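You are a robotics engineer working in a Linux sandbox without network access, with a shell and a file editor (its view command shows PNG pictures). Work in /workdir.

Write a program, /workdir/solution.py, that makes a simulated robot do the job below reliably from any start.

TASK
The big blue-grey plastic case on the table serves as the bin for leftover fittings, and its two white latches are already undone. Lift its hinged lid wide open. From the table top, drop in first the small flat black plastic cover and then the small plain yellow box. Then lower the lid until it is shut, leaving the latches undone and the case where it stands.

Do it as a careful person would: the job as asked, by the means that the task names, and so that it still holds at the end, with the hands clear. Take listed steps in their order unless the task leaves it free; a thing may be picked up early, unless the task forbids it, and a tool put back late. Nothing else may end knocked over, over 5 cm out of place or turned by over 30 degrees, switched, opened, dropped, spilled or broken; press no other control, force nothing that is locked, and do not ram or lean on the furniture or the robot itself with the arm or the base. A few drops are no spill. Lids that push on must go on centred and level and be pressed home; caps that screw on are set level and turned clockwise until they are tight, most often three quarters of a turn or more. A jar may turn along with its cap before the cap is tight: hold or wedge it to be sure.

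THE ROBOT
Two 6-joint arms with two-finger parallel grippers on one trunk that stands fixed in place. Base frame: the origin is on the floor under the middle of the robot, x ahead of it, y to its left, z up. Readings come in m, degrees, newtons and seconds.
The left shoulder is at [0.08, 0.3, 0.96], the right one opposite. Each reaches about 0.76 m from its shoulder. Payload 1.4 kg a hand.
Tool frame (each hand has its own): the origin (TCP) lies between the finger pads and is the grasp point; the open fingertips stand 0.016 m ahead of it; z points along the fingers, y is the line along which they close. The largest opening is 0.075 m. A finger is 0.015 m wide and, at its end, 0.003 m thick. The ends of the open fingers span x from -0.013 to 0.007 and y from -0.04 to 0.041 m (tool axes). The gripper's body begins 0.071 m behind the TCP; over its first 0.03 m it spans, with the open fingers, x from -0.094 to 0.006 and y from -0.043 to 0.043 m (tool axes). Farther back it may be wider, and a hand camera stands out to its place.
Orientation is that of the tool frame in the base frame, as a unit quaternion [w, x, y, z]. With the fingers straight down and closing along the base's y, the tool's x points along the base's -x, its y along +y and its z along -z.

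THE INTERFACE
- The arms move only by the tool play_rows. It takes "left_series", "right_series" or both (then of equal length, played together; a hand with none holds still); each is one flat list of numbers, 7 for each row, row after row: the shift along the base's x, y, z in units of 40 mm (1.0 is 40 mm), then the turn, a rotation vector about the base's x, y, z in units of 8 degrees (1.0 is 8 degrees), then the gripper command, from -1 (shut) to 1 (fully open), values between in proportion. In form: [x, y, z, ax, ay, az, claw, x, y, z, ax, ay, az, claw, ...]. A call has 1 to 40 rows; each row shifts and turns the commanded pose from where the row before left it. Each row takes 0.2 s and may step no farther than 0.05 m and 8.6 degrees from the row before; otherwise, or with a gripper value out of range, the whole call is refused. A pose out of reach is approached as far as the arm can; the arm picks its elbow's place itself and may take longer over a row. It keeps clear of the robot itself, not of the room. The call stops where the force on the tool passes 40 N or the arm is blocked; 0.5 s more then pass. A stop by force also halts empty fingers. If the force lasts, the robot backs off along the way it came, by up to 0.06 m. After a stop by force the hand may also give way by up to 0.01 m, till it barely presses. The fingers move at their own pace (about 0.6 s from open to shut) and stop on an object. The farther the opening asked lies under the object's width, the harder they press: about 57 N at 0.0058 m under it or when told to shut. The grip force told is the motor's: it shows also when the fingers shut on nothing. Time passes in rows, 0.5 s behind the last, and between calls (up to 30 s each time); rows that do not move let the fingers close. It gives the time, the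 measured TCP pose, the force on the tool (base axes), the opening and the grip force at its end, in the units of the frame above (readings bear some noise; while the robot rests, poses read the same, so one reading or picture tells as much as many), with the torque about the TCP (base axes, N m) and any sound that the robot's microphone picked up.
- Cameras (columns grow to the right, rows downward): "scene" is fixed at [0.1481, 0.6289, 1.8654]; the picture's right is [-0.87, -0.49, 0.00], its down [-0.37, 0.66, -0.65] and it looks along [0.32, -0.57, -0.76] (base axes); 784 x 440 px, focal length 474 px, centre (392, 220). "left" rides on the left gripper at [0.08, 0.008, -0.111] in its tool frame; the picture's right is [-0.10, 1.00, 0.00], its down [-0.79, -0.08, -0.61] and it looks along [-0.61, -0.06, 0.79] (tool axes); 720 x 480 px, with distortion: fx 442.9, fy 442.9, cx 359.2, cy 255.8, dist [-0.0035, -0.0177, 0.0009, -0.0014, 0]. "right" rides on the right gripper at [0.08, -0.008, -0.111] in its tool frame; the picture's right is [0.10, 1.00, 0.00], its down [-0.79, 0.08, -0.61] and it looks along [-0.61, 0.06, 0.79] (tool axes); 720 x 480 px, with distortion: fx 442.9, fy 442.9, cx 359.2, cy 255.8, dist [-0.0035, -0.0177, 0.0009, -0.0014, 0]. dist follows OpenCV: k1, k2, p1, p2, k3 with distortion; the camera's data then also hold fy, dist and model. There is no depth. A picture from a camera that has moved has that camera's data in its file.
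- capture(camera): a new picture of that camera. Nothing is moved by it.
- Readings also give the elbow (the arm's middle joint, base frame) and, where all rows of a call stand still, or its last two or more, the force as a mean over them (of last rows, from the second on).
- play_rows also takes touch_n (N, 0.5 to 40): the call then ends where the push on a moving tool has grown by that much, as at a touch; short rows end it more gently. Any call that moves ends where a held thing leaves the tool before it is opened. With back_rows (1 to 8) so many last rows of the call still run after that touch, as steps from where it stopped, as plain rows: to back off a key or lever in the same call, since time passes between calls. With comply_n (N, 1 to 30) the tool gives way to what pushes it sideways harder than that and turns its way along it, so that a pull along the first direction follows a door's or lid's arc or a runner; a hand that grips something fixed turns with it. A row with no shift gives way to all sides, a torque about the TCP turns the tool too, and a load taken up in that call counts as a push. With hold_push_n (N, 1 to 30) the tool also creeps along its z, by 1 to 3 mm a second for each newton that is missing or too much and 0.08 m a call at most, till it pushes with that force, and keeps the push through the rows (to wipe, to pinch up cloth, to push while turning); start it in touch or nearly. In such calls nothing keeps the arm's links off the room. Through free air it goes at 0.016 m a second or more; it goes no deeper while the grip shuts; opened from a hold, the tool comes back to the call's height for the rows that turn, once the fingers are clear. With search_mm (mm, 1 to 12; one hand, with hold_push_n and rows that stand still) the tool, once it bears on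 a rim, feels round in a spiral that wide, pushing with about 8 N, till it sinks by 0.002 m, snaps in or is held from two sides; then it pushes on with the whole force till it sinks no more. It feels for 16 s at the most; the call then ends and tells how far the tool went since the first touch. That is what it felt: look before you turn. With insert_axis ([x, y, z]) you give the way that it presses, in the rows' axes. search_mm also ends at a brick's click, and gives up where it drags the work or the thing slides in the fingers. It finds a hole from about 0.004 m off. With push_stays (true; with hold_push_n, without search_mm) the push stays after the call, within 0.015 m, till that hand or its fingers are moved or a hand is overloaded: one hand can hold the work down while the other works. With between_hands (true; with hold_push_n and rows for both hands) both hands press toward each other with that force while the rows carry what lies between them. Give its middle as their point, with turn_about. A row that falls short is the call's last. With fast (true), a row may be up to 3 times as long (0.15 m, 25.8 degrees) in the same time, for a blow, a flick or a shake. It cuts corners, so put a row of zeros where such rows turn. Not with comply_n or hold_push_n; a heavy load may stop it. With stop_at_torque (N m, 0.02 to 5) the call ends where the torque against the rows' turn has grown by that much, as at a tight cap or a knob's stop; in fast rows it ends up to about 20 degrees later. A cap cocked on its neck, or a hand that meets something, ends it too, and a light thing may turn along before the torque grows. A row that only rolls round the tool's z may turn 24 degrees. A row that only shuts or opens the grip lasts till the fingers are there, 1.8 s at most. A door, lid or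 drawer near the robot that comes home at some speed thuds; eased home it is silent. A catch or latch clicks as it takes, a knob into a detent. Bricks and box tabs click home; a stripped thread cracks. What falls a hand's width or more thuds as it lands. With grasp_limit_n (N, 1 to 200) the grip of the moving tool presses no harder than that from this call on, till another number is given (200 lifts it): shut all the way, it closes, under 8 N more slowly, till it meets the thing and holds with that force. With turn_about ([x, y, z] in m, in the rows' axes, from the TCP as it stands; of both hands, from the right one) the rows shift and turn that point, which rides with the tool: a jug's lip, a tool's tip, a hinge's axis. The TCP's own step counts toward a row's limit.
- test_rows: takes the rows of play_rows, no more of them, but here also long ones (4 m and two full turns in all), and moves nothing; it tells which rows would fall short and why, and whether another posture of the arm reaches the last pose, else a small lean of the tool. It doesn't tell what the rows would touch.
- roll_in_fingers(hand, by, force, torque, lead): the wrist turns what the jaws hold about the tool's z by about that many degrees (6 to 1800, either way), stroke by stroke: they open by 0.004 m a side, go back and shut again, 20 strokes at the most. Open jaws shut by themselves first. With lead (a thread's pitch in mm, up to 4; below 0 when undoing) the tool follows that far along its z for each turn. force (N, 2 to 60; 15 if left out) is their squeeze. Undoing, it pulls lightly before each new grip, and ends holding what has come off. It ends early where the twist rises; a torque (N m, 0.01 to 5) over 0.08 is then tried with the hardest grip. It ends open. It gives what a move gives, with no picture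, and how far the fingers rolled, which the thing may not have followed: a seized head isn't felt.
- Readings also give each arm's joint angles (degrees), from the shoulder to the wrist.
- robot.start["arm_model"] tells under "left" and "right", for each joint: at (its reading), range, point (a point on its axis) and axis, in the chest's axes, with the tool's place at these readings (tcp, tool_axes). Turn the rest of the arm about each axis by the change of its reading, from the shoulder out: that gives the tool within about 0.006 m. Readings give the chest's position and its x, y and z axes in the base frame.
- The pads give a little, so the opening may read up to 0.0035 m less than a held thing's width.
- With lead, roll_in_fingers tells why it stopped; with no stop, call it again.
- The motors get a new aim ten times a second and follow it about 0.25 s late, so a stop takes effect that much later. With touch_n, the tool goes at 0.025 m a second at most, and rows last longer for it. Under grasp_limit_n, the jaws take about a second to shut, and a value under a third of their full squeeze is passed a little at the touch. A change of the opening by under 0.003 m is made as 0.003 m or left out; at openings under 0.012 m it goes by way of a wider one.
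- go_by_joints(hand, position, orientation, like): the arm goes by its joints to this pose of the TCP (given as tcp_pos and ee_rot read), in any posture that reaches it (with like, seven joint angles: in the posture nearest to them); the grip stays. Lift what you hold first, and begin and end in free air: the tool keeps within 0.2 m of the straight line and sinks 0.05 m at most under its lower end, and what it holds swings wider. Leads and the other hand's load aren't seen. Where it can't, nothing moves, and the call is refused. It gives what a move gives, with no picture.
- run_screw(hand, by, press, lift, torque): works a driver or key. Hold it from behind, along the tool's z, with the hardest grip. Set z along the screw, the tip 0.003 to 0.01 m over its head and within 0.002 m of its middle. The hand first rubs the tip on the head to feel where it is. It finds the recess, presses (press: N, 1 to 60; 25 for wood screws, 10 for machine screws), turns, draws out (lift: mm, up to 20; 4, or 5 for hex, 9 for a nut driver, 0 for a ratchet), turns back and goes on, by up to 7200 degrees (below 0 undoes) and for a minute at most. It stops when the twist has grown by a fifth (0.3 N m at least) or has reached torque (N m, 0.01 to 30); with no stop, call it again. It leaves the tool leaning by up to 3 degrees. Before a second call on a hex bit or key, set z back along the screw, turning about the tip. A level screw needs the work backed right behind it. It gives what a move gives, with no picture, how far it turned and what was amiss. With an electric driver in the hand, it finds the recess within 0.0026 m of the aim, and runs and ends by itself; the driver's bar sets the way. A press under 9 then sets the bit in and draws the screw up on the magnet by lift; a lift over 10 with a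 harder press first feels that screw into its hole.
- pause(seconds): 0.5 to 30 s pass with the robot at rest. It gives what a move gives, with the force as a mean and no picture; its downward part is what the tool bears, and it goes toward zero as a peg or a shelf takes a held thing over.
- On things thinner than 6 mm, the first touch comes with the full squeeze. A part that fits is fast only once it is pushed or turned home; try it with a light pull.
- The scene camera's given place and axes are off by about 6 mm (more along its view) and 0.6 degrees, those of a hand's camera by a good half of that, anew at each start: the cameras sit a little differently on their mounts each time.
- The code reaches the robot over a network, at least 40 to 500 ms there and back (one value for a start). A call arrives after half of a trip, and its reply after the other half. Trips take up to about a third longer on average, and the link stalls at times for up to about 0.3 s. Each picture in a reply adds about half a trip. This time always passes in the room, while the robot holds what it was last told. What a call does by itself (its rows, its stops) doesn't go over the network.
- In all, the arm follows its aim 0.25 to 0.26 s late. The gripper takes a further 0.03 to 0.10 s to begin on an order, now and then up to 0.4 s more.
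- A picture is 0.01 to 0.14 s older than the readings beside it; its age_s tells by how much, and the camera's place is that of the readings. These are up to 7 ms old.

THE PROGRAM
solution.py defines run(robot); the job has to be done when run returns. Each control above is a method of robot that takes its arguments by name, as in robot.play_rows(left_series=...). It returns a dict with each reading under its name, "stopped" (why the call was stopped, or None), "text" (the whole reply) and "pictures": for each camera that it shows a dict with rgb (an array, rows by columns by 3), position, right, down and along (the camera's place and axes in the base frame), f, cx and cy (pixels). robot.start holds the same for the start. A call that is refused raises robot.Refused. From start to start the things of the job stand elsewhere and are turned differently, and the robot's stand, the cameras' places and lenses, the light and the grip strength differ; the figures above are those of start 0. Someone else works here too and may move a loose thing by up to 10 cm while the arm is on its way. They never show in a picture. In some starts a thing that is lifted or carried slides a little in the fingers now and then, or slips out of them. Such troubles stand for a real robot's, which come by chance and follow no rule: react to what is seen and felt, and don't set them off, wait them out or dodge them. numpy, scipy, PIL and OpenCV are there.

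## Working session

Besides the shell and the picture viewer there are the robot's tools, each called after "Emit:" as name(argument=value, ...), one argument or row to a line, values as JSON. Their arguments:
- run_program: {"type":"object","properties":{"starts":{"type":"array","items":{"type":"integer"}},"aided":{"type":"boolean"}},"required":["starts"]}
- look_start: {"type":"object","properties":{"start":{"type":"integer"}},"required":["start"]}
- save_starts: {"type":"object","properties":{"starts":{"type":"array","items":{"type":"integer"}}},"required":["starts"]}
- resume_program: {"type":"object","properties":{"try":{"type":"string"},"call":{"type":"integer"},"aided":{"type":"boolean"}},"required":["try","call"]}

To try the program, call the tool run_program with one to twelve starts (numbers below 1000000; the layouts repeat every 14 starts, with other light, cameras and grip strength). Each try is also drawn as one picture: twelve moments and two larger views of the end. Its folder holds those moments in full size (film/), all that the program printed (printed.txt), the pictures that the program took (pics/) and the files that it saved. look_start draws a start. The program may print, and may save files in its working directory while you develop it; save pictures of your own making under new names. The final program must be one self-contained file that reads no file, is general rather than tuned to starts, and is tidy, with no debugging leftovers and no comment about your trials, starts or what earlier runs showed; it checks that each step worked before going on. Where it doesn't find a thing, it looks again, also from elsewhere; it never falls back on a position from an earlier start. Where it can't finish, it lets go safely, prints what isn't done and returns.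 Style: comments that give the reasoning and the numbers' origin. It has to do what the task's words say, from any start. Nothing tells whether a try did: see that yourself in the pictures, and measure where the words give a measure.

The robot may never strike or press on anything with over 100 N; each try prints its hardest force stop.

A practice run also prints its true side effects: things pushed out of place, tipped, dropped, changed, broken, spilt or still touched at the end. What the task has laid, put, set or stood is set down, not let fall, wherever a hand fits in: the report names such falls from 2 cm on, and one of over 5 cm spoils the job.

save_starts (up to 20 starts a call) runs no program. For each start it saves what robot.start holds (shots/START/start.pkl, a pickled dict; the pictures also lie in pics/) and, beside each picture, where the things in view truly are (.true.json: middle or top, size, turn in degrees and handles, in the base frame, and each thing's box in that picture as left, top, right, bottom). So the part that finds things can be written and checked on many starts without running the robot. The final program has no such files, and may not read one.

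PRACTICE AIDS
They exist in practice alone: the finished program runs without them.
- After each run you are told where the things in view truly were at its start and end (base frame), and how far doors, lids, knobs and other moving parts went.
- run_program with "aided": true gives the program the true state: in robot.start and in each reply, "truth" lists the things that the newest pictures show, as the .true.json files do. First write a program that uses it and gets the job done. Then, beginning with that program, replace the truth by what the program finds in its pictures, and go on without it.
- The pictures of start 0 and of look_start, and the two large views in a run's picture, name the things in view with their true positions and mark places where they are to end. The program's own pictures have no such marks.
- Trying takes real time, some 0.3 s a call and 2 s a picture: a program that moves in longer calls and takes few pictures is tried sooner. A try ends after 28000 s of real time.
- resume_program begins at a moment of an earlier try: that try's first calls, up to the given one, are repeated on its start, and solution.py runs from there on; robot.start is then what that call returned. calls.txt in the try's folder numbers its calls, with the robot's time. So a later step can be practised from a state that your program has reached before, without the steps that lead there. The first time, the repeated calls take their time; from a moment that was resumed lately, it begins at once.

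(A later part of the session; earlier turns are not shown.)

```bash
cd /workdir && wc -l src/*.py && cat dev/mk.sh && cat dev/force.json && cat src/a_geom.py
```

```text
  259 src/a_geom.py
  376 src/b_vision.py
  225 src/c_plan.py
   72 src/d_arm.py
  498 src/e_job.py
 1430 total
# mk.sh: development build;  mk.sh final: the clean program
cd /workdir
S="src/a_geom.py src/b_vision.py src/c_plan.py src/d_arm.py src/e_job.py"
if [ "$1" = final ]; then cat $S > solution.py; else cat $S dev/devhooks.py > solution.py; fi
python3 -c "import ast;ast.parse(open('solution.py').read())"
{}
"""Open the blue case, put in the black cover and then the yellow box, and shut the lid.

Seeing. The case and the two things are modelled as boxes, and their outlines are fitted to the
pictures. The hands truly lie some degrees from where they are read, so a Kalman filter estimates
the errors of joints and cameras along with the case's place, and each fine move follows a look
from the hand that makes it.

The lid. Only a tab at its front edge gives a hold on the shut lid, and no arm can follow that tab
all the way up. So one finger of the right hand lifts the tab a little, the left hand takes the
lid's side edge loosely between its fingers and swings it open. Shutting is the same backwards.

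The things. Grasps, and places low in the case to let go at, are searched for among the poses that
the joints allow. A thing that has been moved or has slipped is looked for and taken again.

Lengths are in metres and angles in degrees, unless a comment says otherwise.
"""
import itertools
from collections import namedtuple
from contextlib import suppress
from functools import partial
from statistics import median_low

import cv2
import numpy as np
from scipy.ndimage import map_coordinates
from scipy.spatial.transform import Rotation

X, Y, Z = np.eye(3)


class Trouble(Exception):
    """A step did not work."""


# ---------------------------------------------------------------- geometry

class Pose:
    """A rigid motion, or an array of them: a @ b chains two, and a(points) applies one."""

    def __init__(self, rot=np.eye(3), pos=(0, 0, 0)):
        self.rot, self.pos = np.asarray(rot, float), np.asarray(pos, float)
        if self.rot.shape[:-1] != self.pos.shape:
            self.pos = self.pos + np.zeros(self.rot.shape[:-1])
            self.rot = self.rot + np.zeros(self.pos.shape + (3,))

    def __getitem__(self, index):
        return Pose(self.rot[index], self.pos[index])

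    def __matmul__(self, other):
        return Pose(self.rot @ other.rot, (self.rot @ other.pos[..., None])[..., 0] + self.pos)

    def __call__(self, points):
        pos = self.pos if np.ndim(points) == 1 else self.pos[..., None, :]
        return np.asarray(points) @ self.rot.swapaxes(-1, -2) + pos

    def inv(self):
        return Pose(self.rot.swapaxes(-1, -2)) @ Pose(pos=-self.pos)

    def moved(self, step):
        """Shifted by step[:3] and turned by step[3:] about its own origin, in the outer axes."""
        turned = Rotation.from_rotvec(step[..., 3:], degrees=True).as_matrix() @ self.rot
        return Pose(turned, self.pos + step[..., :3])

    def step_to(self, other):
        turned = Rotation.from_matrix(other.rot @ self.rot.swapaxes(-1, -2)).as_rotvec(degrees=True)
        return np.concatenate([other.pos - self.pos, turned], -1)


def shift(x, y, z):
    return Pose(pos=np.stack(np.broadcast_arrays(x, y, z), -1))


def turn(axis, angle):
    cross, angle = np.cross(np.eye(3), axis), np.radians(angle)[..., None, None]
    return Pose(np.eye(3) + np.sin(angle) * cross + (1 - np.cos(angle)) * (cross @ cross))


def pointing(heading, lean, roll):
    """A tool that leans from straight down toward a compass heading, rolled about its own z."""
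    return turn(Z, heading) @ turn(Y, 180 - lean) @ turn(Z, roll)


def yaw_of(pose):
    return np.degrees(np.arctan2(pose.rot[1, 0], pose.rot[0, 0]))


def combinations(*choices):
    """One flat array for each list of choices, which together hold every combination."""
    return [grid.ravel() for grid in np.meshgrid(*choices, indexing="ij")]


# A box with half these sizes and edges rounded by `radius`. It is `marked` if it has the colour
# by which the thing is told from its surroundings.
Box = namedtuple("Box", "pose half radius marked", defaults=(0, False))


def box(xs, ys, zs, radius=0, marked=False):
    spans = np.sort([xs, ys, zs])
    return Box(shift(*spans.mean(1)), (spans[:, 1] - spans[:, 0]) / 2, radius, marked)


def placed(pose, boxes):
    return [b._replace(pose=pose @ b.pose) for b in boxes]


def surface(b):
    """Points of a box: its corners, and the middles of its edges, its faces and itself."""
    return b.pose(np.array(list(itertools.product((-1, 0, 1), repeat=3))) * b.half)


def distances(boxes, points):
    """Each point's distance from the nearest box; below zero inside one."""
    columns = np.ascontiguousarray(points.reshape(-1, 3).T)
    nearest = np.inf
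    for b in boxes:
        out = abs(b.pose.rot.T @ (columns - b.pose.pos[:, None])) - b.half[:, None]
        distance = np.linalg.norm(np.maximum(out, 0), axis=0) + np.minimum(out.max(0), 0)
        nearest = np.minimum(nearest, distance)
    return nearest.reshape(points.shape[:-1])


# ---------------------------------------------------------------- the things

# The sizes in this section are measured on the things themselves; where they stand is seen anew.
TABLE = 0.88

# `rests` holds the half sizes for each way in which a thing can rest, the upright one last: the
# cover is 80 x 40 x 16 mm and the box 78 x 42 x 30 mm. `contrast` is the step in its colour map
# between the thing and the table in poor light.
Thing = namedtuple("Thing", "name colour rests radius contrast")
COVER = Thing("black cover", "black", ((0.04, 0.02, 0.008), (0.04, 0.008, 0.02)), 0.003, 0.7)
YELLOW_BOX = Thing("yellow box", "yellow",
                   ((0.039, 0.021, 0.015), (0.039, 0.015, 0.021), (0.021, 0.015, 0.039)), 0.002, 0.5)

# The case's frame stands on the table under its middle, with y from the latches to the hinge.
HINGE = np.array([0, 0.148, 0.101])
LID_STOP = 100                      # the lid opens no farther
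INSIDE = np.array([0.187, 0.137])   # from the middle to the walls
CONTENTS = 0.025                    # height of the fittings that lie in it


def lid_pose(angle):
    return shift(*HINGE) @ turn(X, -angle) @ shift(*-HINGE)


def case_body():
    """The blue tub, its white label, and the two white latches, which stand out when undone."""
    boxes = [box((-0.195, 0.195), (-0.144, 0.144), (0, 0.1), 0.005, True),
             box((-0.044, 0.044), (-0.1455, -0.14), (0.0265, 0.05))]
    undone = shift(0, -0.146, 0.074) @ turn(X, 80)
    for xs in ((-0.1325, -0.088), (0.088, 0.1325)):
        boxes += placed(undone, [box(xs, (-0.008, 0.001), (-0.003, 0.055), 0.001),
                                 box(xs, (-0.023, 0.0105), (0.052, 0.058), 0.001)])
    return boxes


def case_lid(angle):
    """The blue lid, and the tab that stands out 16 mm from its front edge."""
    return placed(lid_pose(angle), [box((-0.197, 0.197), (-0.144, 0.146), (0.104, 0.1245), 0.006, True),
                                    box((-0.0415, 0.0415), (-0.1605, -0.138), (0.108, 0.118), 0.004)])


def open_case(angle):
    """The case with four walls in place of the solid tub, for a hand that reaches into it."""
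    walls = [box((side * INSIDE[0], side * 0.195), (-0.145, 0.145), (0, 0.1)) for side in (-1, 1)]
    walls += [box((-0.195, 0.195), (side * INSIDE[1], side * 0.145), (0, 0.1)) for side in (-1, 1)]
    return walls + case_body()[1:] + case_lid(angle)


# The table with all that stands on it within reach, but for the case: nothing there is 10 cm high.
CLUTTER = box((0, 2), (-2, 2), (0, TABLE + 0.1))


# ---------------------------------------------------------------- the arms' build

# From the robot's arm model. The joints are counted here as heading, shoulder, elbow and wrist
# pitch (each from straight on), sideways tilt and roll. The limits lie a few degrees inside the
# true ones, and the elbow never straightens, where the arm could not follow a row.
BASES = {"left": np.array([0.06, 0.3, 0.96]), "right": np.array([0.06, -0.3, 0.96])}
SHOULDER_OUT = 0.02
LINKS = np.array([0.264, 0.2522, 0.074])
WRIST_TO_TCP = np.array([0.0442, 0, 0.1663])
JOINT_LOW = np.array([-140, -85, 22, -71, -84, -114])
JOINT_HIGH = np.array([140, 115, 157, 99, 84, 114])

# From the gripper's description, in the tool's axes.
OPENING = 0.075
FINGERTIP = 0.016
CAMERA = np.array([0.08, 0, -0.111])
# Sections of a finger, which widens from its given tip to the given body: z, least x, thickness.
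FINGER = np.array([(0.016, -0.009, 0.003), (0, -0.014, 0.007), (-0.02, -0.028, 0.012),
                   (-0.04, -0.055, 0.017), (-0.062, -0.094, 0.023)])


def arm_points(hand, q):
    """Shoulder, elbow, end of the forearm and wrist."""
    pitch = np.radians(np.cumsum(q[..., 1:4], -1))
    links = LINKS[:, None] * np.stack([np.sin(pitch), 0 * pitch, np.cos(pitch)], -1)
    return BASES[hand] + turn(Z, q[..., 0])(np.cumsum(np.insert(links, 0, SHOULDER_OUT * X, -2), -2))


def forward(hand, q):
    """The tool's pose for these joint angles."""
    wrist = turn(Z, q[..., 0]) @ turn(Y, q[..., 1:4].sum(-1)) @ turn(X, -q[..., 4]) @ turn(Z, q[..., 5])
    return Pose(wrist.rot, arm_points(hand, q)[..., -1, :]) @ shift(*WRIST_TO_TCP)


def inverse(hand, pose):
    """Joint angles for a tool pose. Out of reach they come with a straight elbow."""
    x, y, z = np.moveaxis(pose(-WRIST_TO_TCP) - BASES[hand], -1, 0)
    heading = np.arctan2(y, x)
    tool = turn(Z, -np.degrees(heading)) @ pose
    ahead, aside, upward = np.moveaxis(tool.rot[..., 2], -1, 0)
    pitch, side = np.arctan2(ahead, upward) % (2 * np.pi), np.arcsin(np.clip(aside, -1, 1))
    upper, fore, last = LINKS
    out, up = np.hypot(x, y) - SHOULDER_OUT - last * np.sin(pitch), z - last * np.cos(pitch)
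    elbow = np.arccos(np.clip((out**2 + up**2 - upper**2 - fore**2) / (2 * upper * fore), -1, 1))
    shoulder = np.arctan2(out, up) - np.arctan2(fore * np.sin(elbow), upper + fore * np.cos(elbow))
    rest = (turn(X, np.degrees(side)) @ turn(Y, -np.degrees(pitch)) @ tool).rot
    roll = np.arctan2(rest[..., 1, 0], rest[..., 0, 0])
    return np.degrees(np.stack([heading, shoulder, elbow, pitch - shoulder - elbow, side, roll], -1))


def joint_room(q):
    return np.minimum(q - JOINT_LOW, JOINT_HIGH - q).min(-1)


def finger_points(opening, side):
    return np.array([(x, side * (opening / 2 + y), z) for z, back, thick in FINGER
                     for x in np.linspace(back, 0.007, 2 + int(-back / 0.02)) for y in (0, thick)])


def hand_points(opening):
    """Points on the fingers, the gripper's body, and the camera with its bracket."""
    body = itertools.product(np.linspace(-0.094, 0.006, 5), (-0.045, 0, 0.045), (-0.071, -0.1))
    camera = CAMERA + 0.02 * np.r_[np.eye(3), -np.eye(3), [(-1.5, 0, 0), (-3, 0, 0)]]
    return np.vstack([finger_points(opening, -1), finger_points(opening, 1), list(body), camera])


def link_ends(hand, q):
    """The arm's middle line, from the shoulder to the gripper's motor."""
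    return np.concatenate([arm_points(hand, q), forward(hand, q)([(-0.044, 0, -0.12)])], -2)


def arm_parts(hand, q, opening, from_own_camera):
    """Clouds of points whose convex hulls cover the arm in a picture."""
    tool = forward(hand, q)
    if from_own_camera:
        rail = box((-0.09, 0.009), (-0.065, 0.065), (-0.085, -0.06))
        return [tool(finger_points(opening, side)) for side in (-1, 1)] + [tool(surface(rail))]
    ends, ball = link_ends(hand, q), 0.05 * np.r_[np.eye(3), -np.eye(3)]
    return [tool(hand_points(opening))] + [np.r_[a + ball, b + ball] for a, b in zip(ends, ends[1:])]


def arm_boxes(hand, q):
    """The arm as an obstacle to the other one; the robot keeps their middles about 0.15 apart."""
    ends = np.r_[link_ends(hand, q), [forward(hand, q).pos]]
    return [Box(Pose(Rotation.align_vectors([b - a], [Z])[0].as_matrix(), (a + b) / 2),
                0.1 + np.linalg.norm(b - a) / 2 * Z) for a, b in zip(ends, ends[1:])]
```

```bash
cd /workdir && cat src/b_vision.py
```

```text
# ---------------------------------------------------------------- pictures

def colour_maps(rgb):
    """For each colour sought, a map that steps up by about 1 from the table onto such a thing.

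    They are made of logarithms, so that the brightness of the light drops out; the 12 grey
    levels that are added keep the grain of dark parts small."""
    channels = np.log(cv2.GaussianBlur(rgb.astype(np.float32), (0, 0), 0.8) + 12).transpose(2, 0, 1)
    red, green, blue = channels
    tint = blue - red
    grey = (abs(tint) < 0.2) & (green > np.median(green))  # table, walls and floor show the cast
    bluish = np.clip(tint - (np.median(tint[grey]) if grey.any() else 0), -0.12, 0.3) / 0.25
    return {"blue": bluish,
            "dark blue": bluish - 0.6 * red,
            "yellow": np.clip(np.minimum(red, green) - blue - 0.2, 0, 0.8) / 0.8,
            "black": (channels.min(0) - 2 * channels.max(0)) / 0.6}  # dark and without colour


class View:
    """A picture without distortion. `free` marks where the robot does not hide the scene."""

    def __init__(self, picture, name, q):
        self.name, self.q = name, q
        axes = np.array([picture["right"], picture["down"], picture["along"]]).T
        self.pose = self.told = Pose(Rotation.from_matrix(axes).as_matrix(), picture["position"])
        self.focal = np.array([picture["f"], picture.get("fy", picture["f"])])
        self.centre = np.array([picture["cx"], picture["cy"]]) - 0.5  # arrays count pixel centres
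        rgb = np.asarray(picture["rgb"])
        if "dist" in picture:
            lens = np.r_[np.c_[np.diag(self.focal), self.centre], [Z]]
            maps = cv2.initUndistortRectifyMap(lens, np.array(picture["dist"], float), None, lens,
                                               rgb.shape[1::-1], cv2.CV_32FC1)
            rgb = cv2.remap(rgb, *maps, cv2.INTER_LINEAR, borderMode=cv2.BORDER_REPLICATE)
        self.maps = colour_maps(rgb)
        self.free = np.pad(np.ones(np.subtract(rgb.shape[:2], 2), np.float32), 1)

    def project(self, points):
        seen = self.pose.inv()(points)
        return seen[..., :2] / np.maximum(seen[..., 2:], 1e-3) * self.focal + self.centre

    def hide(self, points):
        """Mask the hull of these points, and 6 pixels round it."""
        if self.pose.inv()(points)[:, 2].max() > 0.02:
            hull = cv2.convexHull(np.clip(self.project(points), -5e3, 5e3).astype(np.int32))
            cv2.fillConvexPoly(self.free, hull, 0)
            cv2.polylines(self.free, [hull], True, 0, 12)

    def shows(self, pixels):
        return sample(self.free, pixels) > 0.99


def sample(image, pixels):
    return map_coordinates(image, [pixels[..., 1], pixels[..., 0]], order=1, mode="nearest")


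def ray_depths(boxes, eye, targets):
    """For each box, how far along each ray (1 is at its target) the ray enters it."""
    depths = []
    for b in boxes:
        start, way = b.pose.inv()(eye), (targets - eye) @ b.pose.rot + 1e-12
        half = b.half - 0.3 * b.radius  # a sharp box that reaches as far as the rounded edges do
        ends = np.array([(-half - start) / way, (half - start) / way])
        enter, leave = ends.min(0).max(-1), ends.max(0).min(-1)
        depths.append(np.where((0 < enter) & (enter < leave), enter, np.inf))
    return np.array(depths)


def outline(boxes, eye, spacing):
    """Points on the visible borders of the marked boxes, and the way to the marked side."""
    points, normals, owners = [], [], []
    for index, b in enumerate(boxes):
        seen_from, core = b.pose.inv()(eye), b.half - b.radius
        for along, signs in itertools.product(range(3), itertools.product((-1, 1), repeat=2)):
            across = [(along + 1) % 3, (along + 2) % 3]
            facing = signs * seen_from[across] > b.half[across]
            count = int(2 * core[along] / spacing + 0.5)
            if facing.sum() != 1 or not count:  # a border has just one of its two faces in view
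                continue
            edge = np.zeros((count, 3))
            edge[:, along] = np.linspace(-1, 1, 2 * count + 1)[1::2] * core[along]
            edge[:, across] = signs * core[across]
            out = np.cross(edge[0] - seen_from, np.eye(3)[along])
            out *= np.sign(out[across] @ signs) / np.linalg.norm(out)
            points += list(b.pose(edge + b.radius * out))
            normals += [b.pose.rot @ out] * count
            owners += [index] * count
    points, normals, owners = np.array(points), np.array(normals), np.array(owners)
    # Rays 2 mm to either side tell whether the border is in view, and whether the colour changes.
    marked = np.array([b.marked for b in boxes] + [False])
    background = [np.full(len(points), 1e9)]
    inner, outer = (np.r_[ray_depths(boxes, eye, points + side * normals), background]
                    for side in (-0.002, 0.002))
    keep = (inner.argmin(0) == owners) & (outer.min(0) > 0.9) & (marked[outer.argmin(0)] != marked[owners])
    return points[keep], (normals * np.where(marked[owners], -1, 1)[:, None])[keep]


# The bends of a shut finger's border as its own camera sees it, measured in the tool's axes.
FINGER_OUTLINE = 1e-3 * np.array([(5.5, 18.4, -36.1), (6.1, 7.3, -10.9), (5.3, 3.3, 16.5),
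                                  (7.1, -0.4, 11.9), (-4.2, -0.6, 11.9), (-34.1, -0.1, -26.9)])


def finger_outline(opening, eye, spacing):
    points, inward = [], []
    for side in (-1, 1):
        bends = (FINGER_OUTLINE + opening / 2 * Y) * (1, side, 1)
        for a, b in zip(bends, bends[1:]):
            count = max(3, int(np.linalg.norm(b - a) / spacing))
            normal = np.cross(b - a, a - eye)
            points += list(np.linspace(a, b, count + 2)[1:-1])
            inward += [normal * np.sign(normal @ (bends.mean(0) - a)) / np.linalg.norm(normal)] * count
    return np.array(points), np.array(inward)


def projected_outline(view, shape, pose, spacing):
    """A shape's border in this pose: its own points, their pixels, and the way in from each."""
    points, inward = shape(pose.inv()(view.pose.pos), spacing)
    ahead = (view.pose.inv() @ pose)(points)[:, 2] > 0.03
    points, inward = points[ahead], inward[ahead]
    pixels = view.project(pose(points))
    inward = view.project(pose(points + 1e-3 * inward)) - pixels
    return points, pixels, inward / (np.linalg.norm(inward, axis=1, keepdims=True) + 1e-9)


def find_edges(view, colour, pixels, inward, band):
    """Where the colour rises most within `band` pixels of each point, by how much, and if in view."""
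    offsets = np.arange(-band - 2, band + 2.1, 0.5)
    lines = pixels[:, None] + offsets[:, None] * inward[:, None]
    sideways = inward[:, None, ::-1] * (1.5, -1.5)
    profile = np.mean([sample(view.maps[colour], lines + k * sideways) for k in (-1, 0, 1)], 0)
    free = view.shows(lines)
    free = free[:, 8:] & free[:, :-8]  # the rise is taken over 4 pixels, the width of a soft edge
    rise, offsets = (profile[:, 8:] - profile[:, :-8]) * free, offsets[4:-4]
    peak = offsets[(rise * (1 - 0.3 * (offsets / band) ** 2)).argmax(1)]  # rather the nearer edge
    rise *= abs(offsets - peak[:, None]) <= 2
    strength = rise.max(1)
    crest = np.maximum(rise - 0.7 * strength[:, None], 1e-9)
    return crest @ offsets / crest.sum(1), strength, free[:, len(offsets) // 2]


# `matches` counts the border's points that lie on an edge, `share` is their part of those in view,
# and `weight` is the information (inverse covariance) that the picture gives about the pose.
Fit = namedtuple("Fit", "pose matches share weight")


def refine(view, colour, shape, pose, expected, spread, spacing):
    """Pull the outline onto the picture's edges by Gauss-Newton steps, in a narrowing band."""
    nudges, pull = np.diag([1e-4] * 3 + [1e-2] * 3), np.linalg.inv(spread)
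    for band in (12, 9, 7, 5, 3, 3):
        points, pixels, inward = projected_outline(view, shape, pose, spacing)
        if len(points) < 8:
            return Fit(pose, 0, 0, None)
        miss, strength, seen = find_edges(view, colour, pixels, inward, band)
        slopes = ((view.project(pose.moved(nudges)(points)) - pixels) * inward).sum(2).T / nudges.sum(1)
        step = np.zeros(6)
        for _ in range(4):
            # Rises under 0.08 are grain. A clear edge counts as good to 2.5 pixels, since its
            # neighbours err alike, and one far from the others' fit belongs to something else.
            trust = np.clip((strength - 0.08) / 0.25, 0, 1) / 2.5**2
            trust /= (1 + ((miss - slopes @ step) / (0.4 * band)) ** 2) ** 2
            weight = slopes.T * trust @ slopes
            step = np.linalg.solve(weight + pull, slopes.T @ (trust * miss) + pull @ pose.step_to(expected))
        pose = pose.moved(step)
    matches = int((seen & (strength > 0.15) & (abs(miss - slopes @ step) < 2)).sum())
    return Fit(pose, matches, matches / max(seen.sum(), 1), weight)


def fit_outline(view, colour, shape, expected, spread, spacing, tries=5):
    """The pose near `expected` (covariance `spread`) in which the shape best explains the picture.

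    Refining only reaches 12 pixels, so it also begins from the best of many random poses."""
    points, _, inward = projected_outline(view, shape, expected, 2 * spacing)
    guesses = [expected]
    if len(points):
        steps = np.random.default_rng(0).multivariate_normal(np.zeros(6), 1.5 * spread, 4000)
        pixels = view.project(expected.moved(steps)(points))
        soft = cv2.GaussianBlur(view.maps[colour], (0, 0), 3)
        inside, outside = pixels + 7 * inward, pixels - 7 * inward
        rise = np.minimum(sample(soft, inside) - sample(soft, outside), 1)
        score = (rise * view.shows(inside) * view.shows(outside)).sum(1)
        for _ in range(tries):
            best = score.argmax()
            guesses.append(expected.moved(steps[best]))
            score[np.linalg.norm(pixels - pixels[best], axis=2).mean(1) < 8] = -np.inf
    fits = [refine(view, colour, shape, guess, expected, spread, spacing) for guess in guesses]
    best = max(fits, key=lambda fit: fit.matches)
    return refine(view, colour, shape, best.pose, expected, spread, spacing)


# A grid over all that the arms reach in front of the robot.
GRID = 0.005
GRID_X, GRID_Y = np.meshgrid(np.arange(0.15, 1.0, GRID), np.arange(-0.55, 0.65, GRID))


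def from_above(view, colour, height):
    """A colour map as it would look from straight above if all of it lay at this height."""
    points = shift(GRID_X, GRID_Y, height).pos
    pixels = view.project(points)
    return points, sample(view.maps[colour], pixels), view.shows(pixels)


def spot_case(view):
    """A first guess of the case's pose: the blue patch of its size with the least blue round it."""
    points, blue, free = from_above(view, "blue", TABLE + 0.1)
    blue = np.where(free, np.clip(2 * blue - 1, -1, 1), 0).astype(np.float32)
    cells = shift(*np.meshgrid(*[np.arange(-60, 61) * GRID] * 2), 0).pos
    guesses = []
    for yaw in range(0, 180, 5):
        beyond = (abs(turn(Z, -yaw)(cells)) - case_body()[0].half).max(-1)
        pattern = np.select([beyond <= 0, beyond <= 0.04], [1, -1]).astype(np.float32)
        score = cv2.filter2D(blue, -1, pattern, borderType=cv2.BORDER_CONSTANT)
        middle = points.reshape(-1, 3)[score.argmax()] * (1, 1, 0) + TABLE * Z
        faces_robot = turn(Z, yaw)(Y) @ (middle - BASES["right"]) > 0  # else its tab is out of reach
        guesses.append((score.max(), shift(*middle) @ turn(Z, yaw if faces_robot else yaw - 180)))
    return max(guesses, key=lambda guess: guess[0])[1]


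def contrasts(view, thing, poses, half):
    """For boxes in these poses: how well the thing's colour ends at their borders (1 at best)."""
    middle = view.project(poses.pos)[..., None, :]
    arms = (view.project(poses(np.diag(half))) - view.project(poses(-np.diag(half)))) / 2
    # A small box shows as a hexagon: two sides run along each axis, set off by the other two.
    crossed = arms[..., None, 0] * arms[..., None, :, 1] - arms[..., None, 1] * arms[..., None, :, 0]
    sides = np.sign(crossed) @ arms
    rim = np.concatenate([sign * sides + part * arms for sign in (-1, 1) for part in (-0.6, 0, 0.6)], -2)
    inside, outside = middle + 0.75 * rim, middle + 1.25 * rim
    rise = sample(view.maps[thing.colour], inside) - sample(view.maps[thing.colour], outside)
    rise = np.minimum(rise / thing.contrast, 1) * view.shows(inside) * view.shows(outside)
    length = np.tile(np.linalg.norm(arms, axis=-1), 6)
    return (rise * length).sum(-1) / length.sum(-1)


# A thing in full view scores SURE even if its shadow spoils one long side, a third of its border.
# Half of the border is worth another look.
Sighting = namedtuple("Sighting", "score box")
LIKELY, SURE = 0.55, 0.7


def spot_thing(view, thing, scenery):
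    """The best match for the thing at rest on the table, or None if nothing looks like it."""
    guesses = []
    for half in map(np.array, thing.rests):
        points, shade, free = from_above(view, thing.colour, TABLE + half[2])
        points = points[free & (shade - cv2.blur(shade, (21, 21)) > 0.25)]  # stands out within 10 cm
        points = points[(ray_depths(scenery, view.pose.pos, points).min(0) > 1)
                        & (distances(scenery, points) > half[1])
                        & (np.linalg.norm(points - view.pose.pos, axis=1) < 0.45)]
        if not len(points):
            continue
        index, yaw = combinations(range(len(points)), range(0, 180, 15))
        poses = Pose(pos=points[index]) @ turn(Z, yaw)
        score = contrasts(view, thing, poses, half)
        for _ in range(3):
            best = score.argmax()
            if score[best] > LIKELY:
                guesses.append(Sighting(score[best], Box(poses[best], half, thing.radius, True)))
            score[np.linalg.norm(poses.pos - poses.pos[best], axis=1) < 0.04] = 0
    guesses.sort(key=lambda guess: -guess.score)
    sightings = [examine(view, thing, guess.box, 0.006) for guess in guesses[:5]]
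    return max((seen for seen in sightings if seen.score > LIKELY), key=lambda seen: seen.score, default=None)


def examine(view, thing, guess, doubt):
    """Fit the thing's outline near a guess. The score counts matched edge and contrast alike."""
    shape = partial(outline, [guess._replace(pose=Pose())])
    spread = np.diag([doubt, doubt, 0.004, 0.7, 0.7, 12]) ** 2  # height and tilt: the camera's error
    fit = fit_outline(view, thing.colour, shape, guess.pose, spread, 0.003)
    matched = fit.matches / max(len(projected_outline(view, shape, fit.pose, 0.003)[0]), 1)
    level = Pose(pos=fit.pose.pos) @ turn(Z, yaw_of(fit.pose))
    return Sighting((matched + contrasts(view, thing, fit.pose, guess.half)) / 2, guess._replace(pose=level))


def same_place(a, b):
    """Whether two sightings can be of one box at rest; each is good to about 5 mm and 3 degrees."""
    step = a.pose.step_to(b.pose)
    return (a.half == b.half).all() and np.linalg.norm(step[:3]) < 0.02 and abs((step[5] + 90) % 180 - 90) < 12


# ---------------------------------------------------------------- what is where

class Estimate:
    """A Kalman filter over the case's place and the errors of the cameras' mounts and the joints."""

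    CASE = slice(0, 3)  # x, y and yaw
    MOUNT = {"scene": slice(3, 9), "left": slice(9, 15), "right": slice(15, 21)}
    JOINTS = {"left": slice(21, 27), "right": slice(27, 33)}

    def __init__(self):
        # The case's doubt is that of spot_case. The mounts' errors are the given ones, and those
        # of the joints add up to the given 2 to 6 degrees at the hand.
        scene_camera, hand_camera = [0.006] * 3 + [0.6] * 3, [0.0022] * 3 + [0.35] * 3
        joints = [1, 1.5, 1.5, 2.5, 2.5, 2.5]
        self.sigma = np.array([0.025, 0.025, 4] + scene_camera + 2 * hand_camera + 2 * joints)
        self.state, self.spread = np.zeros(len(self.sigma)), np.diag(self.sigma**2)

    def case(self, state=None):
        x, y, yaw = (self.state if state is None else state)[self.CASE]
        return shift(x, y, TABLE) @ turn(Z, yaw)

    def offsets(self, hand):
        """What to add to an arm's readings to get its true joint angles."""
        return self.state[self.JOINTS[hand]]

    def guess_case(self, pose):
        self.state[self.CASE] = *pose.pos[:2], yaw_of(pose)
        self.spread[self.CASE] = self.spread[:, self.CASE] = 0
        self.loosen(self.CASE, self.sigma[self.CASE])

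    def loosen(self, part, sigmas):
        self.spread[part, part] += np.diag(sigmas) ** 2

    def loosen_case(self):
        """Working the lid may nudge the case by a few millimetres."""
        self.loosen(self.CASE, [0.003, 0.003, 0.8])

    def camera(self, view, state):
        """Where the camera truly was for this view, going by this state."""
        pose = view.told @ Pose().moved(state[self.MOUNT[view.name]])
        if view.name in self.JOINTS:
            true = forward(view.name, view.q + state[self.JOINTS[view.name]])
            pose = true @ forward(view.name, view.q).inv() @ pose
        return pose

    def correct(self, view):
        view.pose = self.camera(view, self.state)

    def learn(self, view, colour, shapes, where, spacing, least_share):
        """Fit each shape near the pose where(state), and correct the state by the one that fits best.

        Returns that shape's key, or None if none of them fits."""
        self.correct(view)
        expected = where(self.state)

        def apparent(state):
            return expected.step_to(view.pose @ self.camera(view, state).inv() @ where(state))

        slopes = np.array([apparent(self.state + n) / n.sum() for n in np.diag(self.sigma / 100)]).T
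        spread = slopes @ self.spread @ slopes.T + np.diag([0.001] * 3 + [0.15] * 3) ** 2  # model error
        tries = 5 if len(shapes) == 1 else 1
        fits = {key: fit_outline(view, colour, shape, expected, spread, spacing, tries)
                for key, shape in shapes.items()}
        scores = {key: fit.matches * fit.share for key, fit in fits.items()}
        best = median_low(key for key in scores if scores[key] >= 0.96 * max(scores.values()))
        fit = fits[best]
        if fit.matches < 40 or fit.share < least_share:
            return None
        gain = self.spread @ slopes.T @ np.linalg.inv(spread)
        remaining = np.linalg.inv(np.linalg.inv(spread) + fit.weight)
        self.state += gain @ expected.step_to(fit.pose)
        self.spread -= gain @ (spread - remaining) @ gain.T
        self.correct(view)
        return best

    def see_fingers(self, view, opening):
        """The fingers in a hand's own picture tell how its camera sits; False if they don't fit."""
        def tool(state):
            return forward(view.name, view.q + state[self.JOINTS[view.name]])

        shapes = {opening: partial(finger_outline, opening)}
        return self.learn(view, "black", shapes, tool, 0.003, 0.55) is not None

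    def see_case(self, view, lid_angles):
        """The one of these lid angles at which the view shows the case, or None."""
        if view.name in self.JOINTS:
            self.loosen(self.JOINTS[view.name], [0.2] * 6)  # their errors change with the posture
        self.loosen(self.CASE, [0.0005, 0.0005, 0.1])
        spacing = 7 * np.linalg.norm(self.case().pos - view.pose.pos) / view.focal[0]  # 7 pixels
        shapes = {angle: partial(outline, case_body() + case_lid(angle)) for angle in lid_angles}
        # Seen at a glancing angle the lid mirrors the wall and is only darker than it, not bluer.
        # Shadows are darker too, so darkness is the second choice and has to fit better.
        for colour, least_share in (("blue", 0.55), ("dark blue", 0.7)):
            angle = self.learn(view, colour, shapes, self.case, spacing, least_share)
            if angle is not None:
                return angle
        return None
```

```bash
cd /workdir && cat src/c_plan.py src/d_arm.py
```

```text
# ---------------------------------------------------------------- planning

OTHER = {"left": "right", "right": "left"}
# A waiting arm is folded up and turned outward, clear of the table's things and the other arm.
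PARKED = {"left": np.array([35, -15, 85, 80, 0, 0]), "right": np.array([-35, -15, 85, 80, 0, 0])}
TRAVEL = 0.13    # the hand's lowest point goes this high over the table: 3 cm over the case's rim
SLACK = 0.026    # opening beyond a thing's width: each side allows for twice the error of a look
RELEASE = 0.016  # opening beyond its width to let go
PINCH = np.array([-0.003, 0, 0.008])  # the middle of the pads' front half, in the tool's axes


def clearance(hand, q, points, obstacles):
    """The least distance from the obstacles of these points of the tool and of the 9 cm thick arm."""
    ends = link_ends(hand, q)
    links = np.concatenate(np.linspace(ends[..., 1:-1, :], ends[..., 2:, :], 7), -2)
    return np.minimum(distances(obstacles, forward(hand, q)(points)).min(-1),
                      distances(obstacles, links).min(-1) - 0.045)


def between(start, end, step):
    """Joint angles on the way from start to end, so many degrees apart at most."""
    return np.linspace(start, end, int(abs(end - start).max() / step) + 2)[1:]


def straight(start, end):
    """Poses on the straight way from start to end, 1 cm and 3 degrees apart at most."""
    step = start.step_to(end)
    count = int(max(np.linalg.norm(step[:3]) / 0.01, np.linalg.norm(step[3:]) / 3)) + 1
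    return start.moved(np.linspace(0 * step, step, count + 1)[1:])


def route(hand, start, end, points, obstacles):
    """Joint angles to pass on a free way from start to end: direct, or round by one more place.

    It keeps about 2 cm clear, twice the tool's lag, or as clear as its two ends are."""
    wanted = min(0.02, *clearance(hand, np.array([start, end]), points, obstacles)) - 0.003
    if clearance(hand, between(start, end, 2), points, obstacles).min() >= wanted:
        return [end]
    rng, count = np.random.default_rng(0), 3000
    vias = (start + (end - start) * rng.uniform(0, 1, (count, 1))
            + rng.normal(0, 1, (count, 6)) * rng.uniform(3, 30, (count, 1)))
    vias = vias[joint_room(vias) > 0]
    vias = vias[clearance(hand, vias, points, obstacles) >= wanted]
    detour = np.linalg.norm(vias - start, axis=1) + np.linalg.norm(vias - end, axis=1)
    for via in vias[detour.argsort()]:
        path = np.r_[between(start, via, 2), between(via, end, 2)]
        if clearance(hand, path, points, obstacles).min() >= wanted:
            return [via, end]
    raise Trouble(f"there is no free way for the {hand} arm")


def raised(hand, q, points):
    """The arm swung up about its shoulder alone, until these points are at the height of travel."""
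    for _ in range(3):
        tool = forward(hand, q)
        lacking = np.maximum(TABLE + TRAVEL - tool(points)[..., 2].min(-1), 0)
        reach = np.linalg.norm((tool.pos - BASES[hand])[..., :2], axis=-1)
        q = q - np.degrees(lacking / reach)[..., None] * np.eye(6)[1]
    return q


def way_out(hand, poses, back, points):
    """Joint angles from each pose back along the fingers (three), then up to travel (four more)."""
    near = [inverse(hand, poses @ shift(0, 0, -part * back)) for part in (0, 0.5, 1)]
    return np.stack(near + list(np.linspace(near[-1], raised(hand, near[-1], points), 5)[1:]), -2)


def tightness(hand, ways, points, obstacles):
    """A cost in metres for ways within 22 mm of an obstacle or 5 degrees of a joint's limit.

    It is over 1 for those that cannot be taken: within 5 mm, or beyond a limit."""
    room = joint_room(ways).min(-1)
    points = np.broadcast_to(points, (len(ways), *points.shape[-2:]))
    free, near = np.zeros(len(ways)), room > -5
    free[near] = clearance(hand, ways[near], points[near, None], obstacles).min(-1)
    return 2 * np.maximum(0.022 - free, 0) + 0.002 * np.maximum(5 - room, 0) + (free < 0.005) + (room < 0)


def best_plan(plan, low, high, count):
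    """Random search in a box of parameters, each round nearer to the best of the round before.

    `plan` gives arrays with one entry for each set of parameters; the first holds the costs."""
    rng = np.random.default_rng(0)
    choices = rng.uniform(low, high, (count, len(low)))
    for scale in (0.12, 0.08, 0.05, 0.03):
        elite = choices[plan(choices)[0].argsort()[:6]]
        nearby = np.repeat(elite, 25, 0) + scale * np.subtract(high, low) * rng.normal(size=(150, len(low)))
        choices = np.clip(np.r_[elite, nearby], low, high)
    results = plan(choices)
    return [each[results[0].argmin()] for each in results]


def wrist_turns(hand, targets, lean, side, roll):
    """Tool orientations by the wrist's own three turns, for an arm that points at the targets."""
    x, y, _ = np.moveaxis(targets - BASES[hand], -1, 0)
    return pointing(np.degrees(np.arctan2(y, x)), lean, 0) @ turn(X, side) @ turn(Z, roll)


def viewpoint(hand, target, scenery, unlike, rng):
    """A cost and joint angles from which the hand's camera sees the target.

    Best is a steep view with a straight wrist, 30 degrees or more from a camera at `unlike`.
    A little chance in the cost makes a second look differ from the first."""
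    lean, side, roll, distance = rng.uniform((0, -40, -90, 0.24), (60, 40, 90, 0.32), (1500, 4)).T
    tools = wrist_turns(hand, target, lean, side, roll)
    sight = (tools @ turn(Y, -22))(Z)  # into the middle of the picture's part above the fingers
    eyes = target - distance[:, None] * sight
    q = inverse(hand, Pose(tools.rot, eyes - tools(CAMERA)))
    obstacles = scenery + [CLUTTER] + arm_boxes(OTHER[hand], PARKED[OTHER[hand]])
    fine = (joint_room(q) > 3) & (clearance(hand, q, hand_points(OPENING), obstacles) > 0.02)
    hidden = sum(ray_depths(scenery, target + 0.03 * aside, eyes).min(0) < 1 for aside in (X, Y, -X, -Y))
    cost = abs(angle_between(sight, -Z) - 20) + 0.1 * (abs(side) + abs(roll)) + 20 * hidden
    if unlike is not None:
        cost += 3 * np.maximum(30 - angle_between(sight, target - unlike), 0)
    cost = np.where(fine, cost + rng.uniform(0, 10, len(cost)), np.inf)
    return cost.min(), q[cost.argmin()]


def angle_between(ways, other):
    return np.degrees(np.arctan2(np.linalg.norm(np.cross(ways, other), axis=-1), ways @ other))


# `held` is the thing's box in the tool's axes, and `way` leads from the pose out and up.
Grasp = namedtuple("Grasp", "cost hand pose opening width held way")
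Spot = namedtuple("Spot", "cost way")


def scrapes_table(poses, points):
    """Whether any part of the hand but the fingers' ends comes within 12 mm of the table."""
    return poses(points[points[:, 2] < -0.03])[..., 2].min(-1) < TABLE + 0.012


def pinch(hand, resting, yaw, obstacles):
    """This hand's best grasp across one pair of sides of a box on the table."""
    length, width, height = 2 * abs(turn(Z, yaw)(resting.half))
    points = hand_points(width + SLACK)
    top_part = max(height / 2 - 0.028, 0)  # a tall box is taken 28 mm under its top

    def plan(choices):
        tilt, side, twist, along = choices.T
        poses = (resting.pose @ turn(Z, yaw) @ shift(along, 0, top_part)
                 @ turn(Z, twist) @ turn(X, side) @ pointing(0, tilt, 0) @ shift(*-PINCH))
        poses = shift(0, 0, np.maximum(TABLE + 0.002 - poses(points)[..., 2].min(-1), 0)) @ poses
        held = poses.inv() @ resting.pose
        load = surface(resting._replace(pose=held))
        back = np.minimum(FINGERTIP + 0.015 - load[..., 2].min(-1), 0.06)  # 15 mm clear of the box
        loaded = np.concatenate([np.broadcast_to(points, (len(load), *points.shape)), load], 1)
        ways = way_out(hand, poses, back, loaded)
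        cost = tightness(hand, ways, loaded, obstacles) + scrapes_table(poses, points)
        # A tilt about the line of closing does little harm; a skew or off-centre grip does more.
        return cost + abs(choices) @ (0.0003, 0.003, 0.001, 0.6), poses, held, ways

    limits = np.array([60, 8, 12, max(length / 2 - 0.016, 0)])
    cost, pose, held, way = best_plan(plan, -limits, limits, 600)
    return Grasp(cost, hand, pose, width + SLACK, width, resting._replace(pose=held), way)


def grasps(hand, resting, obstacles):
    """All the ways in which this hand can pinch a box on the table."""
    found = [pinch(hand, resting, yaw, obstacles) for yaw in (0, 90, 180, 270)
             if 2 * abs(turn(Z, yaw)(resting.half))[1] + SLACK <= OPENING]
    return [grasp for grasp in found if grasp.cost < 1]


def pulls(resting, on_table, obstacles):
    """The short shifts along the table that give a hand more room over the box, the best first.

    The table's edges run along the base's axes, so the rectangle round places where something
    has stood is table for certain; the box's middle stays in that."""
    heading, length = combinations(range(0, 360, 15), (0.035, 0.07))
    shifts = length[:, None] * turn(Z, heading)(X)
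    ends = resting.pose.pos + shifts
    safe = (abs(ends - np.clip(ends, np.min(on_table, 0), np.max(on_table, 0)))[:, :2] < 0.003).all(1)
    safe &= distances(obstacles, surface(resting) + shifts[:, None]).min(1) > 0.005
    body = 0.07 * Z  # where the gripper's body would be
    gain = distances(obstacles, ends + body) - distances(obstacles, resting.pose(body))
    return [shifts[index] for index in (-gain).argsort() if safe[index] and gain[index] > 0.015]


def touch(hand, resting, pull, obstacles):
    """This hand's best way to set its shut fingertips on a box's top and draw it along."""
    points = hand_points(0)

    def plan(choices):
        lean, side, roll, along = choices.T
        tops = resting.pose(resting.half * Z + along[:, None] * X)
        poses = Pose(wrist_turns(hand, tops, lean, side, roll).rot, tops) @ shift(0, 0, -FINGERTIP)
        ways = [way_out(hand, shift(*part * pull) @ poses, 0.06, points) for part in (0, 0.5, 1)]
        cost = tightness(hand, np.concatenate(ways, 1), points, obstacles) + scrapes_table(poses, points)
        return cost + abs(choices) @ (0.0003, 0.0006, 0.0001, 0.6), poses, ways[0]

    along = resting.half[0] - 0.012
    cost, pose, way = best_plan(plan, (-10, -50, -110, -along), (65, 50, 110, along), 600)
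    return Grasp(cost, hand, pose, 0, 0, None, way)


def best_drag(resting, on_table, obstacles):
    """The best shift that a hand can give a flat box and its way to do so, or two Nones."""
    if resting.half[2] < resting.half[0]:  # a tall box would tip
        for pull in pulls(resting, on_table, obstacles)[:6]:
            plan = min((touch(hand, resting, pull, obstacles) for hand in BASES), key=lambda plan: plan.cost)
            if plan.cost < 1:
                return pull, plan
    return None, None


def spot_in_case(grasp, case, obstacles):
    """Where in the case to let go of a box held like this, so that it has the least way to fall."""
    hand, held = grasp.hand, grasp.held
    points = np.vstack([hand_points(grasp.width + RELEASE), surface(held)])

    def plan(choices):
        x, y, lean, side, roll, gap = choices.T
        targets = case(np.c_[x, y, 0 * x])
        tools = Pose(wrist_turns(hand, targets, lean, side, roll).rot, targets)
        tools = shift(0, 0, TABLE + CONTENTS + 0.003 + gap - tools(points)[..., 2].min(-1)) @ tools
        ways = way_out(hand, tools, 0.035, points)
        fall = tools(held.pose.pos)[:, 2] - TABLE - CONTENTS - held.half.min()
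        lies_on_finger = abs(tools(Y) - tools.pos)[:, 2] > 0.6  # it slides off a pad over 53 degrees
        return fall + lies_on_finger + tightness(hand, ways, points, obstacles), ways

    # The tool stays about 5 cm inside the walls.
    return Spot(*best_plan(plan, (-0.14, -0.09, -10, -55, -115, 0), (0.14, 0.09, 65, 55, 115, 0.06), 2000))


# ---------------------------------------------------------------- moving

class Stopped(Trouble):
    """A move ended before its last row."""


class Arm:
    """One arm. `told` and `q` are as read, `aim` is the commanded pose and `grip` the opening asked.

    `pace` is in metres a row, and a row takes 0.2 s."""

    def __init__(self, robot, estimate, hand):
        self.robot, self.estimate, self.hand = robot, estimate, hand
        self.read(robot.start)
        self.aim, self.grip = self.told, OPENING

    def read(self, reply):
        w, *xyz = reply[self.hand + "_ee_rot"]
        self.told = Pose(Rotation.from_quat([*xyz, w]).as_matrix(), reply[self.hand + "_tcp_pos"])
        self.q = inverse(self.hand, self.told)
        self.opening = reply[self.hand + "_width"]

    def angles(self):
        """The true joint angles, as far as they are known."""
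        return self.q + self.estimate.offsets(self.hand)

    def pose(self):
        return forward(self.hand, self.angles())

    def play(self, readings, pace=0.045, **options):
        """Send the motors through these joint readings. Rows count in 40 mm and 8 degrees, 40 a call."""
        rows, turn_pace = [], min(8, 400 * pace)
        for q in readings:
            step = self.aim.step_to(forward(self.hand, q))
            self.aim = self.aim.moved(step)
            count = int(max(np.linalg.norm(step[:3]) / pace, np.linalg.norm(step[3:]) / turn_pace)) + 1
            rows += [[*step[:3] / count / 0.04, *step[3:] / count / 8, 2 * self.grip / OPENING - 1]] * count
        for first in range(0, len(rows), 40):
            series = np.ravel(rows[first:first + 40]).tolist()
            reply = self.robot.play_rows(**{self.hand + "_series": series}, **options)
            self.read(reply)
            if reply["stopped"] or "out of reach" in reply["text"]:
                self.aim = self.told  # as the robot has it after a stop
                raise Stopped(f"the {self.hand} arm was stopped: {reply['stopped'] or 'out of reach'}")

    def set_grip(self, opening, **options):
        self.grip = np.clip(opening, 0, OPENING)
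        self.play([inverse(self.hand, self.aim)] * 3, **options)

    def follow(self, path, **options):
        """Move through these true joint angles, using up the limits' margin if need be."""
        if joint_room(np.array(path)).min() < -4:
            raise Trouble(f"the {self.hand} arm cannot reach where it has to")
        self.play(np.array(path) - self.estimate.offsets(self.hand), **options)

    def swing(self, stops, step=5, **options):
        """Move to each of these joint angles in turn, with all joints in step."""
        stops = [self.angles(), *stops]
        self.follow(np.concatenate([between(a, b, step) for a, b in zip(stops, stops[1:])]), **options)

    def slide(self, goal, **options):
        """Move the tool along a straight line."""
        self.follow(inverse(self.hand, straight(self.pose(), goal)), **options)

    def settle(self, goal, tolerance=0.0015):
        """Friction and weight leave each joint short of its aim: ask for what is missing on top."""
        for _ in range(4):
            if np.linalg.norm(self.pose().pos - goal.pos) < tolerance:
                break
            self.play([inverse(self.hand, self.aim) + inverse(self.hand, goal) - self.angles()], pace=0.01)
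```

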